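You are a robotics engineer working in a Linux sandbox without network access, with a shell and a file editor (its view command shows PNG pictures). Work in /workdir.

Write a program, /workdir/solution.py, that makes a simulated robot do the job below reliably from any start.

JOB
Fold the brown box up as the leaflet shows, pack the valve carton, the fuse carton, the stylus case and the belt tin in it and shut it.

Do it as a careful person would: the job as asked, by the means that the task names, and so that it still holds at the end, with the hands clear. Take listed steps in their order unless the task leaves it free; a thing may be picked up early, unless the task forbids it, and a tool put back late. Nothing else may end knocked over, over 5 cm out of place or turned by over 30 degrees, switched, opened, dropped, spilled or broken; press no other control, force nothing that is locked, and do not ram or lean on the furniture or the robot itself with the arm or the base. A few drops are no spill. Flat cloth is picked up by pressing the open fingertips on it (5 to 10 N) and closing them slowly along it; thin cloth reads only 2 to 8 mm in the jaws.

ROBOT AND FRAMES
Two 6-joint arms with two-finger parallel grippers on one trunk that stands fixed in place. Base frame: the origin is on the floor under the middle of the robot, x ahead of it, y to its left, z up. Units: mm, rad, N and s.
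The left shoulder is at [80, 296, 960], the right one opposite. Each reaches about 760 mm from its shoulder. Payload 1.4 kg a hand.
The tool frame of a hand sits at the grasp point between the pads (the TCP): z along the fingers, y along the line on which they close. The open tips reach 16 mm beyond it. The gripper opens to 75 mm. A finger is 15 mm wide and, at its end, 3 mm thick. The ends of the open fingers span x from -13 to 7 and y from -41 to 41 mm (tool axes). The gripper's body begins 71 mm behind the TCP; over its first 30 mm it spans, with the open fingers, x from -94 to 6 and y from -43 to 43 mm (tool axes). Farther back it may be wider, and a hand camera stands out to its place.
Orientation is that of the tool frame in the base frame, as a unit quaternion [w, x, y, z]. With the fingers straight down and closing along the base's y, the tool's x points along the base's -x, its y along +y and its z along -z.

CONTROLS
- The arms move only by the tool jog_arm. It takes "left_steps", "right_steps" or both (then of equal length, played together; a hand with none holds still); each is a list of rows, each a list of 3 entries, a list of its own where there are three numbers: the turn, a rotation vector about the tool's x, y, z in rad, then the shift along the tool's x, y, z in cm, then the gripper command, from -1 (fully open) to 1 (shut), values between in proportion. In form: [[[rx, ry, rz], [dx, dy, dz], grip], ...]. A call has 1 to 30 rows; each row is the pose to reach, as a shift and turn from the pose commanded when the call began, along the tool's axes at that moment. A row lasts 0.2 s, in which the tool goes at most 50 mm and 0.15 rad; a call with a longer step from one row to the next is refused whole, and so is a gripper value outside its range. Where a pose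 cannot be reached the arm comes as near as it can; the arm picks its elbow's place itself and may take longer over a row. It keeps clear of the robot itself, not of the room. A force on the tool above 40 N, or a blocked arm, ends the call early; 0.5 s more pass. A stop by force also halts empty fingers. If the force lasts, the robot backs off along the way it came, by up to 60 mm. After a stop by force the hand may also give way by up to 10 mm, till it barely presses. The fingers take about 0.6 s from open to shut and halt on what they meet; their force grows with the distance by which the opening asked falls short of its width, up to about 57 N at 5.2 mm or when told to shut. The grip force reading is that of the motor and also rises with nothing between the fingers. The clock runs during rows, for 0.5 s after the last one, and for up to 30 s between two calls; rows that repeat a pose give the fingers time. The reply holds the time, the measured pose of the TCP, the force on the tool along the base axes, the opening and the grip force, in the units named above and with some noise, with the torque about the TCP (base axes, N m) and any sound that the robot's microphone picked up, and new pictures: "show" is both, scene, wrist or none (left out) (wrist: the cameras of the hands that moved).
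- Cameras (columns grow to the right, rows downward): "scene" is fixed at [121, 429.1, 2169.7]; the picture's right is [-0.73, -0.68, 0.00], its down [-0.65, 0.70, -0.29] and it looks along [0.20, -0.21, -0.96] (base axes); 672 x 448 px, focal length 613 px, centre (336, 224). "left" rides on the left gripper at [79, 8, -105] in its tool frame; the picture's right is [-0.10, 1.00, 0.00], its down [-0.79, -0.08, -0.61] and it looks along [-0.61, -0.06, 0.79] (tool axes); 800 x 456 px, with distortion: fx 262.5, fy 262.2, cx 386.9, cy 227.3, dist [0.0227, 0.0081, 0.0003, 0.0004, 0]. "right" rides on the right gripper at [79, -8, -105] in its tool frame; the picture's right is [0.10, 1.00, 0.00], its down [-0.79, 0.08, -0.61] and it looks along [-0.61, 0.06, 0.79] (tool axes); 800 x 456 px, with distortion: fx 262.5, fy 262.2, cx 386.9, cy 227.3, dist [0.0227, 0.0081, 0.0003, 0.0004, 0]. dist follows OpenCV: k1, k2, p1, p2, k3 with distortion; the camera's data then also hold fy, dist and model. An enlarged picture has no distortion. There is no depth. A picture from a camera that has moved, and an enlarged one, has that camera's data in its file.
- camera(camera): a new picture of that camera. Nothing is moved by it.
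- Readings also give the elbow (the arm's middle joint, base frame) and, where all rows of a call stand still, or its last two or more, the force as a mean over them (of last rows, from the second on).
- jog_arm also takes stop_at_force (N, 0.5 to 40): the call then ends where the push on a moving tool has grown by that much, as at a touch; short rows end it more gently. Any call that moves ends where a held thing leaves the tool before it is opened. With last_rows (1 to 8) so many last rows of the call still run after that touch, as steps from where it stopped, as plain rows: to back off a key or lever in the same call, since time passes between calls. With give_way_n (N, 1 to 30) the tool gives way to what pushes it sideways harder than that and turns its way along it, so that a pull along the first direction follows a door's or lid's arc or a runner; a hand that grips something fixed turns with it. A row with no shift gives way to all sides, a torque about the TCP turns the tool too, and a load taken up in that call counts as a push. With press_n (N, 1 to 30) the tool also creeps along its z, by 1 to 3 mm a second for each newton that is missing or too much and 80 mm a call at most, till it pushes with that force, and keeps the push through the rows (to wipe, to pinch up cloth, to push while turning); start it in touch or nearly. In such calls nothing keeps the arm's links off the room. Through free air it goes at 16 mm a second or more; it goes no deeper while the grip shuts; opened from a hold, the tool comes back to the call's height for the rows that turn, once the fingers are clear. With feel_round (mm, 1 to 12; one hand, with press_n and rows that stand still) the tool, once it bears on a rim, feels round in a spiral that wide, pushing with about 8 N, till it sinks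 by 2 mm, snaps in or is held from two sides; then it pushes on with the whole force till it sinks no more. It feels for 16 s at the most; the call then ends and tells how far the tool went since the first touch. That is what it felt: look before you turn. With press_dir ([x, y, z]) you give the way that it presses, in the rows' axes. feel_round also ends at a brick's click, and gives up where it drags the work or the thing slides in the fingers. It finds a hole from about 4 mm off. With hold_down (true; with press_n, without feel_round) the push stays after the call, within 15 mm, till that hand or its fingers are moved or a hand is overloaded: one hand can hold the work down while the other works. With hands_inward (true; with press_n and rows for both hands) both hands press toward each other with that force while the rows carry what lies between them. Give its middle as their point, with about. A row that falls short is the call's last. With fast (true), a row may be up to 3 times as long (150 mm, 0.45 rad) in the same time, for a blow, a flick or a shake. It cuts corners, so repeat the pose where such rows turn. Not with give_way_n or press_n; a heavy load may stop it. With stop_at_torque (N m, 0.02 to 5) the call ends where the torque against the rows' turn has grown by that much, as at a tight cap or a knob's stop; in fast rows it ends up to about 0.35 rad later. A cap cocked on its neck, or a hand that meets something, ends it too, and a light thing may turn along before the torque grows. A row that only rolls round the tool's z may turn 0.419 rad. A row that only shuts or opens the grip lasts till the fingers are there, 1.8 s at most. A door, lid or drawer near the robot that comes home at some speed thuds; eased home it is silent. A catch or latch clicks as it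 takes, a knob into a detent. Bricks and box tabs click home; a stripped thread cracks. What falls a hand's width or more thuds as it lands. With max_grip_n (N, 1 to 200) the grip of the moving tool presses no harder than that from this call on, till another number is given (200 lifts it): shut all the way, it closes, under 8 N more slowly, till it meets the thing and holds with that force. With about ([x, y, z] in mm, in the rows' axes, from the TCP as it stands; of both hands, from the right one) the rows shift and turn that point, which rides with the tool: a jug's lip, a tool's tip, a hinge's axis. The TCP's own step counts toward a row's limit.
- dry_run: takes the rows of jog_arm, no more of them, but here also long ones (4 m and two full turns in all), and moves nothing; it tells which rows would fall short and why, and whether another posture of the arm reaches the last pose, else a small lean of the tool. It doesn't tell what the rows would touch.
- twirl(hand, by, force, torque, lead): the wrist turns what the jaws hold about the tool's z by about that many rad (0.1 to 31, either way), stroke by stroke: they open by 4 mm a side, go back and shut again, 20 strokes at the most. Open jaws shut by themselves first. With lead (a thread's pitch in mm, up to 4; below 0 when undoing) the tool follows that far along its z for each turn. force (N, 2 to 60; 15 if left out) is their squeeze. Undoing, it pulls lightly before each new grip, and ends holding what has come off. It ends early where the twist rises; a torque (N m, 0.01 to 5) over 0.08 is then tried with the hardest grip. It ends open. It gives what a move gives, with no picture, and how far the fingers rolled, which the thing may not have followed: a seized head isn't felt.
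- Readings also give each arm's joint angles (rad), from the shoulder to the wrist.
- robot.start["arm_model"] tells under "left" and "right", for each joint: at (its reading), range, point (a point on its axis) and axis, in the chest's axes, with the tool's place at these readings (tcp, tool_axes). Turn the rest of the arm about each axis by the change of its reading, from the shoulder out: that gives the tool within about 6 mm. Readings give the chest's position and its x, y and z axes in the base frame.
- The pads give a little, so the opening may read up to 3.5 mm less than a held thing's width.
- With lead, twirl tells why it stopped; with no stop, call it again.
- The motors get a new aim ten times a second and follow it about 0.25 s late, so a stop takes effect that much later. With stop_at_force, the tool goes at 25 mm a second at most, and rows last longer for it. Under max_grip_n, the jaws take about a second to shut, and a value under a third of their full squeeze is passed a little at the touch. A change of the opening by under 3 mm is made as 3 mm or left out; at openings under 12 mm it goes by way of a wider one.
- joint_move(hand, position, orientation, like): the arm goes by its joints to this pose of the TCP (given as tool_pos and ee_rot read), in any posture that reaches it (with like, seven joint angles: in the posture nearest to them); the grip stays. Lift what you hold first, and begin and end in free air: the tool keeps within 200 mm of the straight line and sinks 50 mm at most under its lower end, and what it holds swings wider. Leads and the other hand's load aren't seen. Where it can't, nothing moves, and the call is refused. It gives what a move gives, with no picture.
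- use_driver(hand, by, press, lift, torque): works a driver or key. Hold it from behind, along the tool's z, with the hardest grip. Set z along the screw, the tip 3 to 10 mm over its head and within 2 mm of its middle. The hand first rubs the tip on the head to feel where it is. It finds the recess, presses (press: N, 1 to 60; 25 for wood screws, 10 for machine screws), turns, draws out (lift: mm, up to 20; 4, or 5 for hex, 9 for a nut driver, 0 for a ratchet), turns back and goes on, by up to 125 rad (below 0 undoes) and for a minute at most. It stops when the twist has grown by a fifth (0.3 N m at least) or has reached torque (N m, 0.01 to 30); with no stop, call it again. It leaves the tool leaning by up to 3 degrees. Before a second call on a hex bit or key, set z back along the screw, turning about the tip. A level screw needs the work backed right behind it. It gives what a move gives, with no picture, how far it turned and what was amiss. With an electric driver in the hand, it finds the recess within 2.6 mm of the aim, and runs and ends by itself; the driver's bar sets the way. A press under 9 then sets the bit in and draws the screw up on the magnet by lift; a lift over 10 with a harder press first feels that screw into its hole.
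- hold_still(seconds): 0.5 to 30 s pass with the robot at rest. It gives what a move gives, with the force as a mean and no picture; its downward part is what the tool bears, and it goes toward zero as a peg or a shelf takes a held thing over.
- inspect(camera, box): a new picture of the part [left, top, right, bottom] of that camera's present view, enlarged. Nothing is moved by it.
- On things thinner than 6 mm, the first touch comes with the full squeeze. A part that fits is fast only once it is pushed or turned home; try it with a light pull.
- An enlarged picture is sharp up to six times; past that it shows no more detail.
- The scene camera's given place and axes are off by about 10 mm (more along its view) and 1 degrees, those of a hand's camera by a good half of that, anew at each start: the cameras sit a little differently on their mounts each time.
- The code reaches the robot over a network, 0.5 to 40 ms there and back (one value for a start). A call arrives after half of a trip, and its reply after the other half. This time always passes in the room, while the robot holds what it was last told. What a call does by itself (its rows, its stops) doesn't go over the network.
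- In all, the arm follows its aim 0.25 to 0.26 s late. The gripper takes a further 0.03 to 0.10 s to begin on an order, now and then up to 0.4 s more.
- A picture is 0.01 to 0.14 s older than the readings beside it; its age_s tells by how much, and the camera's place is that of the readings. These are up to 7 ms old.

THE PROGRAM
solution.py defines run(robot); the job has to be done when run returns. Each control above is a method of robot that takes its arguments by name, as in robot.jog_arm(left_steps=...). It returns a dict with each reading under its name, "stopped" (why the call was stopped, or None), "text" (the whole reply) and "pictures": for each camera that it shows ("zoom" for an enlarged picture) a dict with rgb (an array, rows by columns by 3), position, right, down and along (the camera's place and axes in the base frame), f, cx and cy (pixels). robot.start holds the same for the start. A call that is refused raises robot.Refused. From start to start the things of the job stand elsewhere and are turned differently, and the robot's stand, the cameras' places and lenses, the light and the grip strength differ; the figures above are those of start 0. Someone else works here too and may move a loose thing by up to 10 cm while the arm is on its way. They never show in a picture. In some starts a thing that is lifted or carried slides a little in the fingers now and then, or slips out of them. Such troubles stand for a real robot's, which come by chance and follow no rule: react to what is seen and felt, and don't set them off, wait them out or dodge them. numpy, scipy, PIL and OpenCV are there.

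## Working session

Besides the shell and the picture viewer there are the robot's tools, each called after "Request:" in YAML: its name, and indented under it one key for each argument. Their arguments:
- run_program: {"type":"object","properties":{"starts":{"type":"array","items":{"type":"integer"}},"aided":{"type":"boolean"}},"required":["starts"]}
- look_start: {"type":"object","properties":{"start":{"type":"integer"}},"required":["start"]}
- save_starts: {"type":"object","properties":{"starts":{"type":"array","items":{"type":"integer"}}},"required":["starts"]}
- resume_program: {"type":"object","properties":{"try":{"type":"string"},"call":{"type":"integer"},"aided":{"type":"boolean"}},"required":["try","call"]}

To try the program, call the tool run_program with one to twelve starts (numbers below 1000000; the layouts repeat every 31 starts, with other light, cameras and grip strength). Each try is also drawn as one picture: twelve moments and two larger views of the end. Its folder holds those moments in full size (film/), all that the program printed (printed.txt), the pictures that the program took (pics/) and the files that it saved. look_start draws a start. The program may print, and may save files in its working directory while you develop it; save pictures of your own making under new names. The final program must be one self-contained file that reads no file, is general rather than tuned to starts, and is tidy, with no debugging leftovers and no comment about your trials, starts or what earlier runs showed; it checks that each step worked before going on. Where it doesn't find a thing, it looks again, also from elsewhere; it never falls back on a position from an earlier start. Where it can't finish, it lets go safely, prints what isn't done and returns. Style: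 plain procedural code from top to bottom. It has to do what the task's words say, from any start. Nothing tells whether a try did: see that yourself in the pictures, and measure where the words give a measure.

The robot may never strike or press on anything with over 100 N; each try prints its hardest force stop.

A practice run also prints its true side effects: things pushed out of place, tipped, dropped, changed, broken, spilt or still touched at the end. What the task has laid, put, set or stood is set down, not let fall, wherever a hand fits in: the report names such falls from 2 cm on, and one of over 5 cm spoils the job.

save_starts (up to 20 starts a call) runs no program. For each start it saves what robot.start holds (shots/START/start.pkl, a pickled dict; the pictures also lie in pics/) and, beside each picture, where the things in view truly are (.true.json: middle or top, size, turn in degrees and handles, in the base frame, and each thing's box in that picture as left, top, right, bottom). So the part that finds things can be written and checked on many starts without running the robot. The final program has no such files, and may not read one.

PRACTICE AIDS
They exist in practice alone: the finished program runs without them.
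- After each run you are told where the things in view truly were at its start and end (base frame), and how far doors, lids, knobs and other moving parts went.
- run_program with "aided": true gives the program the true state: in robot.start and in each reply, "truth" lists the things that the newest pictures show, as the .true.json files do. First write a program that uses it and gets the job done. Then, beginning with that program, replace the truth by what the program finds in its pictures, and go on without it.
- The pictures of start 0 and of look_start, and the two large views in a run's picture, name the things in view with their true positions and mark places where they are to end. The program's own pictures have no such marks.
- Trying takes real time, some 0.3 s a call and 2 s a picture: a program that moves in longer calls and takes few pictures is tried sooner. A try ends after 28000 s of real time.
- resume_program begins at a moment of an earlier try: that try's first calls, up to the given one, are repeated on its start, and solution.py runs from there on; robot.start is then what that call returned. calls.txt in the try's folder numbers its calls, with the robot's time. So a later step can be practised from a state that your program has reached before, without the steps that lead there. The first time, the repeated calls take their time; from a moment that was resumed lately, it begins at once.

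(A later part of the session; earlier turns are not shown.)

```bash
cd /workdir && ls && ls dev && wc -l solution.py dev/*.py
```

```text
__pycache__
dev
fit0.py
geo.py
mk.sh
pics
rect0.py
runs
shots
solution.py
start0
tools_truth.py
base.py
cal.pkl
cal1.py
cal2.py
cal_s2.py
crop.py
e1.py
e10.py
e11.py
e12.py
e13.py
e14.py
e15.py
e16.py
e17.py
e2.py
e3.py
e4.py
e5.py
e6.py
e7.py
e8.py
e9.py
exp.py
flap.py
flatfit.py
fw.py
fw2.py
grip_shape.py
kin.py
kin0.py
lid.py
mock.py
mont.py
ops.py
ops2.py
reach.py
rect.py
res.py
resume.py
stiff.py
x.py
y.py
   278 solution.py
    82 dev/base.py
    21 dev/cal1.py
    25 dev/cal2.py
     3 dev/cal_s2.py
     8 dev/crop.py
    16 dev/e1.py
    16 dev/e10.py
    15 dev/e11.py
    12 dev/e12.py
    15 dev/e13.py
     5 dev/e14.py
    16 dev/e15.py
    10 dev/e16.py
     4 dev/e17.py
    11 dev/e2.py
    19 dev/e3.py
    21 dev/e4.py
     7 dev/e5.py
    32 dev/e6.py
     9 dev/e7.py
     8 dev/e8.py
    13 dev/e9.py
    38 dev/exp.py
    37 dev/flap.py
    57 dev/flatfit.py
    34 dev/fw.py
    43 dev/fw2.py
    17 dev/grip_shape.py
    41 dev/kin.py
    34 dev/kin0.py
    22 dev/lid.py
    23 dev/mock.py
     8 dev/mont.py
    71 dev/ops.py
    70 dev/ops2.py
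    17 dev/reach.py
    12 dev/rect.py
     4 dev/res.py
     4 dev/resume.py
    20 dev/stiff.py
    82 dev/x.py
    94 dev/y.py
  1374 total
```

```bash
cd /workdir && cat dev/kin.py dev/y.py dev/ops2.py
```

```text
import numpy as np, pickle, time, cv2
from scipy.spatial.transform import Rotation as Rot
np.set_printoptions(precision=1,suppress=True,linewidth=200)
HANDS=('left','right');SIDE={'left':1,'right':-1}
def pose(R,p):
    T=np.eye(4);T[:3,:3]=R;T[:3,3]=p;return T
def inv(T): return pose(T[:3,:3].T,-T[:3,:3].T@T[:3,3])
def ap(T,P): return np.asarray(P,float)@T[:3,:3].T+T[:3,3]
def rotv(v): return cv2.Rodrigues(np.asarray(v,float))[0]
def logr(R): return Rot.from_matrix(R).as_rotvec()
def Rx(a): c,s=np.cos(a),np.sin(a);return np.array([[1,0,0],[0,c,-s],[0,s,c]])
def Ry(a): c,s=np.cos(a),np.sin(a);return np.array([[c,0,s],[0,1,0],[-s,0,c]])
def Rz(a): c,s=np.cos(a),np.sin(a);return np.array([[c,-s,0],[s,c,0],[0,0,1]])
rad=np.radians;deg=np.degrees
def rz(d): return Rz(rad(d))
def ry(d): return Ry(rad(d))
def rx(d): return Rx(rad(d))
DOWN=np.diag([-1.,1,-1]);J=[0,1,3,4,5,6]
LO=np.array([-2.583,-1.536,.035,-1.536,.035,-2.059]);HI=np.array([3.019,2.059,3.054,1.536,3.107,2.059])
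UP,FORE,BEND,LINK,HAND=263.9,252.2,.240,74.6,np.array([43.9,0,166.0])
TIP=pose(np.eye(3),[0,0,16])
def chain(h,q):
    s=SIDE[h];A=Rz(-s*q[0]);P0=np.array([60,300*s,960.4]);P1=P0+20*A[:,0]
    P2=P1+UP*(A@Ry(q[1]))[:,2];P3=P2+FORE*(A@Ry(q[1]+q[2]-BEND))[:,2]
    B=A@Ry(q[1]+q[2]+q[3]);P4=P3+LINK*B[:,2];R=B@Rx(-s*(q[4]-np.pi/2))@Rz(-s*q[5])
    return pose(R,P4+R@HAND),np.array([P0,P1,P2,P3,P4,P4]),np.array([[0,0,-s],A[:,1],A[:,1],A[:,1],-s*B[:,0],-s*R[:,2]])
def fk(h,q): return chain(h,q)[0]
def jac(h,q,p):
    _,pt,ax=chain(h,q);return np.r_[np.cross(ax,p-pt).T,ax.T]
def ik(h,T):
    """joint angles and the margin (rad) to the nearest limit; negative: out of reach"""
    s=SIDE[h];R=T[:3,:3];W=T[:3,3]-R@HAND-[60,300*s,960.4];az=np.arctan2(W[1],W[0]);A=Rz(az);z=A.T@R[:,2]
    pitch=np.arctan2(z[0],z[2])%(2*np.pi);tilt=-np.arcsin(np.clip(z[1],-1,1));X=(A@Ry(pitch)@Rx(tilt)).T@R[:,0]
    r=np.hypot(W[0],W[1])-20-LINK*np.sin(pitch);u=W[2]-LINK*np.cos(pitch)
    c=(r*r+u*u-UP**2-FORE**2)/(2*UP*FORE);e=np.arccos(np.clip(c,-1,1))
    q1=np.arctan2(r,u)-np.arctan2(FORE*np.sin(e),UP+FORE*np.cos(e));q2=e+BEND
    q=np.array([-s*az,q1,q2,pitch-q1-q2,np.pi/2-s*tilt,-s*np.arctan2(X[1],X[0])])
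    return q,min((q-LO).min(),(HI-q).min(),(1-c)*2-.06)
def tool(p,cam,lean=0,toward=0):
    """fingertip pose; cam: azimuth of the camera side; the hand leans by lean degrees toward that azimuth"""
    a=rad(toward);return pose(rotv(rad(lean)*np.array([-np.sin(a),np.cos(a),0]))@rz(cam-180)@DOWN,p)
class S: pass
KP=np.array([80,80,80,18,11,11.]);FRIC=rad([.15,.42,.42,.42,.3,.22]);Z=np.array([0,0,1.]);O=np.zeros(3)
def azv(a): return np.array([np.cos(rad(a)),np.sin(rad(a)),0])
def sin(a): return np.sin(rad(a))
def cos(a): return np.cos(rad(a))
def measured(r,h):
    w,x,y,z=r[h+'_ee_rot'];return pose(Rot.from_quat([x,y,z,w]).as_matrix(),r[h+'_tool_pos'])
def qnow(h): return np.array(S.last[h+'_joint angles'])[J]
def tipw(h): return fk(h,qnow(h)+S.dq[h])@TIP
def tipnow(h): return inv(S.B)@tipw(h)
def begin(robot):
    S.robot=robot;S.last=robot.start;S.log=[];S.n0=0;S.truth={};note(robot.start);S.scene=robot.start['pictures'].get('scene')
    S.dq={'left':rad([-1.38,1.05,-1.35,2.24,-1.02,2.19]),'right':rad([0.86,-0.22,1.08,-1.14,1.19,3.48])}
    S.B=pose(rz(8.6),[431,161.9,740]);S.cmd={h:measured(robot.start,h) for h in HANDS}
    S.aim={h:(tipw(h),75.,O,O) for h in HANDS};S.q={h:qnow(h)+S.dq[h] for h in HANDS};S.lag={h:np.zeros(6) for h in HANDS};snap()
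KEEP=('B','cmd','aim','q','lag','scene','truth')
def snap(): S.log.append(pickle.loads(pickle.dumps({k:getattr(S,k) for k in KEEP}|{'r':S.last})))
def save(): pickle.dump(S.log,open('log.pkl','wb'))
def note(r):
    for t in r.get('truth',[]): S.truth[t['name']]=t
def call(name,**k):
    r=getattr(S.robot,name)(**k);note(r)
    if 'left_tool_pos' in r:S.last=r
    if r.get('stopped'):print('  stopped:',r['stopped'])
    for kk in r:
        if 'out of reach' in kk or 'sound' in kk or 'heard' in kk: print('  ',kk,r[kk])
    snap();return r
def between(A,B,s): return pose(A[:3,:3]@rotv(s*logr(A[:3,:3].T@B[:3,:3])),A[:3,3]+s*(B[:3,3]-A[:3,3]))
def nsteps(A,B,v,w=.12): return max(1,int(np.ceil(max(np.linalg.norm(B[:3,3]-A[:3,3])/v,np.linalg.norm(logr(A[:3,:3].T@B[:3,:3]))/w))))
def W(T,gap=None,f=O,at=O,n=1,v=30):
    """waypoint in the box frame; f: force on the work, at: where it acts (tool axes, from the tips' middle)"""
    return S.B@T,gap,S.B[:3,:3]@f,np.asarray(at,float),n,v
def command(h,T,f,at):
    q,e=ik(h,T@inv(TIP))
    if e<-.03:raise RuntimeError(f'ik short {h} {e:.2f} {T[:3,3]} {deg(q)}')
    S.lag[h]=np.clip(S.lag[h]+(q-S.q[h])*FRIC/rad(.15),-FRIC,FRIC);S.q[h]=q
    return fk(h,q-S.dq[h]+S.lag[h]+jac(h,q,ap(T,at))[:3].T@f/1000/KP)
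def rowsof(h,ways):
    rows=[];C=S.cmd[h]
    for T,g,f,at,n,v in ways:
        T0,g0,f0,at0=S.aim[h];g=g0 if g is None else g;n=max(n,nsteps(T0,T,v))
        for s in np.arange(1,n+1)/n:
            D=command(h,between(T0,T,s),f0+s*(f-f0),at0+s*(at-at0));m=nsteps(C,D,45,.14)
            rows+=[(between(C,D,(k+1)/m),g0+s*(g-g0)) for k in range(m)];C=D
        S.aim[h]=(T,g,f,at)
    return rows
def play(tag=None,grip=200,show=None,opts={},**ways):
    rows={h:rowsof(h,w) for h,w in ways.items()};n=max(len(r) for r in rows.values())
    for h in rows: rows[h]+=rows[h][-1:]*(n-len(rows[h]))
    for a in range(0,n,30):
        k=dict(opts,max_grip_n=grip)
        for h in rows:
            I=inv(S.cmd[h]);k[h+'_steps']=[[logr((I@T)[:3,:3]).tolist(),((I@T)[:3,3]/10).tolist(),float(np.clip(1-2*g/75,-1,1))] for T,g in rows[h][a:a+30]]
            S.cmd[h]=rows[h][a:a+30][-1][0]
        if show and a+30>=n:k['show']=show
        r=call('jog_arm',**k)
        if any('out of reach' in kk for kk in r):raise RuntimeError('short')
        if r['stopped']:
            for h in HANDS:S.cmd[h]=measured(r,h);S.aim[h]=(tipw(h),S.aim[h][1],O,O)
            S.log.pop();snap();break
    if tag is not None:
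        print(f"#{len(S.log)-1+S.n0}",tag,' '.join(f"{h[0].upper()} d{S.B[:3,:3].T@(tipw(h)-S.aim[h][0])[:3,3]} F{np.round(S.B[:3,:3].T@r[h+'_contact_force']).astype(int)} g{r[h+'_finger_gap']}/{r[h+'_gripper_force']:.0f}" for h in rows),state())
    return r
SH={'left side':'LS','right side':'RS','left front ear':'LF','left back ear':'LB','right front ear':'RF','right back ear':'RB','front wall':'FW','wall top':'WT','inner wall':'IW','back wall':'BW','lid':'LID','left lid wing':'LW','right lid wing':'RW','lid flap':'FL'}
def ang(k):
    n=[a for a,b in SH.items() if b==k][0];v=S.truth.get('brown box '+n);return v['now'] if v else 0
SEEN={}
def state():
    T={t['name']:t for t in S.last.get('truth',[])};seen=SEEN;s=''
    for k,v in SH.items():
        if 'brown box '+k in T and abs(T['brown box '+k]['now']-seen.get(v,0))>1.5:seen[v]=T['brown box '+k]['now'];s+=f" {v}{seen[v]:.0f}"
    b=T.get('brown box')
    if b:
        c=np.r_[b['centre'],b['yaw'],b['tilt']]
        if abs(c-seen.get('box',0)).max()>1.5:seen['box']=c;s+=f" box{c[0]:.0f},{c[1]:.0f},{c[2]:.0f},y{c[3]:.0f},t{c[4]:.0f}"
    return s
def zoomat(P,half,cam='scene'):
    p=S.scene;d=(S.B@np.r_[P,1])[:3]-p['position'];z=d@p['along'];u=d@p['right']/z*p['f']+p['cx'];v=d@p['down']/z*p['f']+p['cy'];s=half/z*p['f']
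    H,Wd=p['rgb'].shape[:2];w=s*1.5;u=np.clip(u,w,Wd-w);v=np.clip(v,s,H-s)
    return call('inspect',camera=cam,box=[int(u-w),int(v-s),int(u+w),int(v+s)])
def resetbox():
    b=S.truth['brown box'];c=np.array(b['centre'][:2]);S.B=pose(rz(b['yaw']+.3),[c[0]-1,c[1]+1.9,740])
def Bp(x,y,yaw): return pose(rz(yaw),[x,y,740])
def travel(h,T,gap=None,z=90):
    A1=inv(S.B)@S.aim[h][0];A1[2,3]=max(z,A1[2,3]);T1=T.copy();T1[2,3]=max(z,T[2,3])
    A1=ease(h,A1);T1=ease(h,T1);qa=ik(h,S.B@A1@inv(TIP))[0];qb=ik(h,S.B@T1@inv(TIP))[0];n=int(abs(qa-qb).max()/.3)+1
    play(**{h:[W(A1)]+[W(inv(S.B)@fk(h,qa+(qb-qa)*k/n)@TIP,gap) for k in range(1,n+1)]+[W(T),W(T)]})
def up(T,z): return pose(np.eye(3),[0,0,z])@T
def ease(h,T):
    Tw=S.B@T;t=np.cross(Z,Tw[:3,3]-[60,300*SIDE[h],0]);t/=np.linalg.norm(t)
    for a in (0,-5,5,-10,10,-15,15,-20,20,-30,30,-40,-50):
        U=pose(rotv(t*rad(a))@Tw[:3,:3],Tw[:3,3])
        if ik(h,U@inv(TIP))[1]>.05:return inv(S.B)@U
    return T
class Flap:
    def __init__(s,key,H,out,L,cam,h='left'):
        s.key=key;s.H=np.r_[H,0];s.out=out;s.u=azv(out);s.L=L;s.cam=cam;s.h=h;s.y=np.sign(s.P(0,0,0)[:3,1]@s.u)
    def P(s,d,a,g,z=2.8): return tool(s.H+s.u*(-d+g/2*cos(a))+Z*(z+g/2*sin(a)),s.cam,a,s.out+180)
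    def W(s,d,a,g,N=0,push=0,z=2.8,ask=None,share=1,**k): return W(s.P(d,a,g,z),g if ask is None else ask,-N*Z-push*s.u,[0,-s.y*g/2*share,0],**k)
    def G(s,th,r): return tool(s.H+[0,0,1.4]+r*(Z*sin(th)+s.u*cos(th)),s.cam,th-90,s.out+180)
    def go(s,tag,ways,**k): return play(tag,**{s.h:ways},**k)
def stuck(f,d,t0,a0,a):
    """flap angle and gap when the edge, met at angle t0 with tilt a0, stays on the same spot of the finger"""
    e=-(d+f.L*cos(t0))*sin(a0)+f.L*sin(t0)*cos(a0);th=a+deg(np.arcsin(min(1,(e+d*sin(a))/f.L)));return th,d*cos(a)+f.L*cos(th-a)
def land(f,d,a,N,share=1):
    f.go(None,[f.W(d,a,75,z=12,v=15),f.W(d,a,75,z=8,n=2)])
    f.go(None,[f.W(d,a,75,z=2,n=3),f.W(d,a,75,3,z=2,n=2,share=share),f.W(d,a,75,N,n=4,share=share)])
def ratchet(f,d,t0,tilt,N=22,F=12,push=3,n=6):
    _,g=stuck(f,d,t0,-2.5,-2.5)
    f.go('close',[f.W(d,-2.5,g,N,push,ask=0,share=.5),f.W(d,-2.5,g,N,push,ask=0,share=.5,n=4)],grip=F)
    ways=[f.W(d,a,stuck(f,d,t0,-2.5,a)[1],N,push,ask=0) for a in np.linspace(-2.5,tilt,n+1)[1:]];th=stuck(f,d,t0,-2.5,tilt)[0]
    f.go(f'tilt th{th:.0f}',ways,grip=F)
    f.go('back',[f.W(d,tilt-5,75,10,n=2),f.W(d,-2.5,75,10,n=4,share=.5),f.W(d,-2.5,75,N,n=2,share=.5)]);return .57*(th-9)
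def over(f,d,a0,a1,N=24,F=20,push=4,top=138):
    g1=d*sin(180-top)/sin(top-a1)-4
    f.go('over',[f.W(d,a,g,N,push*s,ask=g-4) for s,a,g in zip(np.minimum(1,np.linspace(.3,2,10)),np.minimum(a1,np.linspace(a0,a1+(a1-a0)*.5,10)),np.linspace(72,g1,10))]+[f.W(d,a1,g1,N,push,ask=g1-4,n=2)],grip=F)
    f.go('open',[f.W(d,a1,75,12,n=5),f.W(d,a0,75,0,z=6,n=3)])
def lift(f,tilts=(16,28),F=12,N=21):
    d=min(27,75-f.L-7);travel(f.h,f.P(d,-2.5,75,30),75);land(f,d,-2.5,N,.4);t=0
    for a in tilts:t=ratchet(f,d,t,a,N,F)
    f.go(None,[f.W(d,-2.5,75,0,z=3,n=3)]);resetbox()
def face(f,t0,lam=20):
    L=f.L;a=min(18,(L*sin(t0)-1.5)/cos(lam));ax=f.u*sin(lam)+Z*cos(lam);y=-f.u*cos(lam)+Z*sin(lam)
    def at(th,g,off=O): return tool(f.H+L*(f.u*cos(th)+Z*sin(th))-a*ax+y*g/2+off,f.cam,-lam,f.out+180)
    need=lambda th:(a*cos(th+lam)+2.8)/sin(th+lam)
    f.go(None,[W(at(t0,60,f.u*14+Z*8),60,v=12),W(at(t0,60,f.u*10),60,n=2),W(at(t0,need(t0)+8),need(t0)+8,n=6)])
    f.go('shut',[W(at(th,need(th)),need(th)-3 if need(th)>11 else 0) for th in np.linspace(t0,90-lam,7)]+[W(f.G(90-lam,L-a),0),W(f.G(90-lam,L-a),0,n=2)]);return L-a
def carry(f,r,B,th=86):
    A=S.B;n=nsteps(A,B,20,.08);f.go('carry',[W(f.G(th,r),n=2)]+[W(inv(A)@between(A,B,k/n)@f.G(th,r)) for k in range(1,n+1)]);S.B=B
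def fold(f,B1=None,B2=None,top=138,lam=20,**k):
    lift(f,**k);r=face(f,max(8,ang(f.key)),lam)
    if B1 is not None:carry(f,r,B1)
    for c in range(3):
        f.go('fold',[W(f.G(t,r)) for t in np.r_[np.arange(84,top,6.5),top,top]])
        f.go(None,[W(f.G(t,r)) for t in np.r_[np.arange(top,84,-6.5),84]])
    if B2 is not None:carry(f,r,B2)
    f.go(None,[W(f.G(82,r),30),W(f.G(82,r),30,n=2)])
    f.go('off',[W(f.G(82,r+35),v=12)]);resetbox()
def hold(h,p,cam,lean=0,toward=None,N=15,gap=0):
    T=tool([*p,3.5],cam,lean,cam if toward is None else toward);travel(h,up(T,30),gap);play('hold',**{h:[W(up(T,8),v=15),W(T,n=3),W(T,f=-3*Z,n=2),W(T,f=-N*Z,n=3)]});return T
def unhold(h,T): play(**{h:[W(T,n=3),W(up(T,70))]})
def ear(h,sx,sy,side=84,top=140,times=3):
    u=np.array([sx*cos(side),0,sin(side)]);w=np.array([-sx*sin(side),0,cos(side)]);e0=np.array([0,sy,0.]);H=np.array([96.5*sx,65.8*sy,1.4]);rho=32 if sx<0 else 42
    def at(psi):
        e=e0*cos(psi)+w*sin(psi);x=e*sx;return pose(np.c_[x,np.cross(-u,x),-u],H+u*23+e*rho)
    travel(h,up(at(0),45),36);play('grip',**{h:[W(at(0),v=15),W(at(0)),W(at(0),0),W(at(0),0,n=3)]})
    for c in range(times):
        play('ear',**{h:[W(at(p)) for p in np.arange(6 if c==0 else 86,top+1,6)]+[W(at(top))]})
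        play(**{h:[W(at(p)) for p in np.arange(top,79,-6)]})
    play('off',**{h:[W(at(80),30),W(at(80),30,n=2),W(up(at(80),45),v=15)]})
def roll(h='right',beta=15,x=0,show=None):
    def T(y,z,lam,g):
        R=tool(O,180,lam,-90)[:3,:3]@ry(-beta);j=R[:,1]*np.sign(R[1,1]);return pose(R,np.array([x,y,z])-j*g/2)
    arc=lambda r,a:(-69-r*cos(a)-2*sin(a),1.4+r*sin(a)-2*cos(a))
    travel(h,T(-185,25,50,0),0)
    play('under',**{h:[W(T(-182,7,50,0),v=8),W(T(-160,7,50,0),v=5)]})
    play('wall',**{h:[W(T(*arc(r,a),lam,0)) for r,a,lam in zip(np.interp(np.arange(14),[0,4,8,13],[88,72,72,84]),np.linspace(10,92,14),np.linspace(50,25,14))]})
    top=lambda s,a:(-66+s*sin(a)-2*cos(a),50+s*cos(a)+2*sin(a))
    play('top',**{h:[W(T(*top(34,a),lam,g),g,f=np.array([0,5*max(0,cos(a)),-6*sin(a)])) for a,lam,g in zip(np.linspace(10,90,9),np.linspace(25,15,9),np.linspace(10,60,9))]})
    if show:zoomat([0,-60,20],100)
    play('down',**{h:[W(T(*top(s,a),lam,g),g,f=np.array([0,0,-8.])) for s,a,lam,g in zip(np.linspace(33,28,5),np.linspace(100,140,5),np.linspace(12,0,5),np.linspace(58,34,5))]})
    if show:zoomat([0,-60,20],100)
    play('squeeze',**{h:[W(T(-70.4+g,z,0,g),g if g>12 else 0,f=np.array([0,0,-4.])) for g,z in ((24,26),(18,24),(13,22),(10,20),(10,20),(10,20),(10,20))]})
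    play('open',**{h:[W(T(-53,20,0,25),25,n=3),W(T(-53,75,0,25),v=15)]})
```

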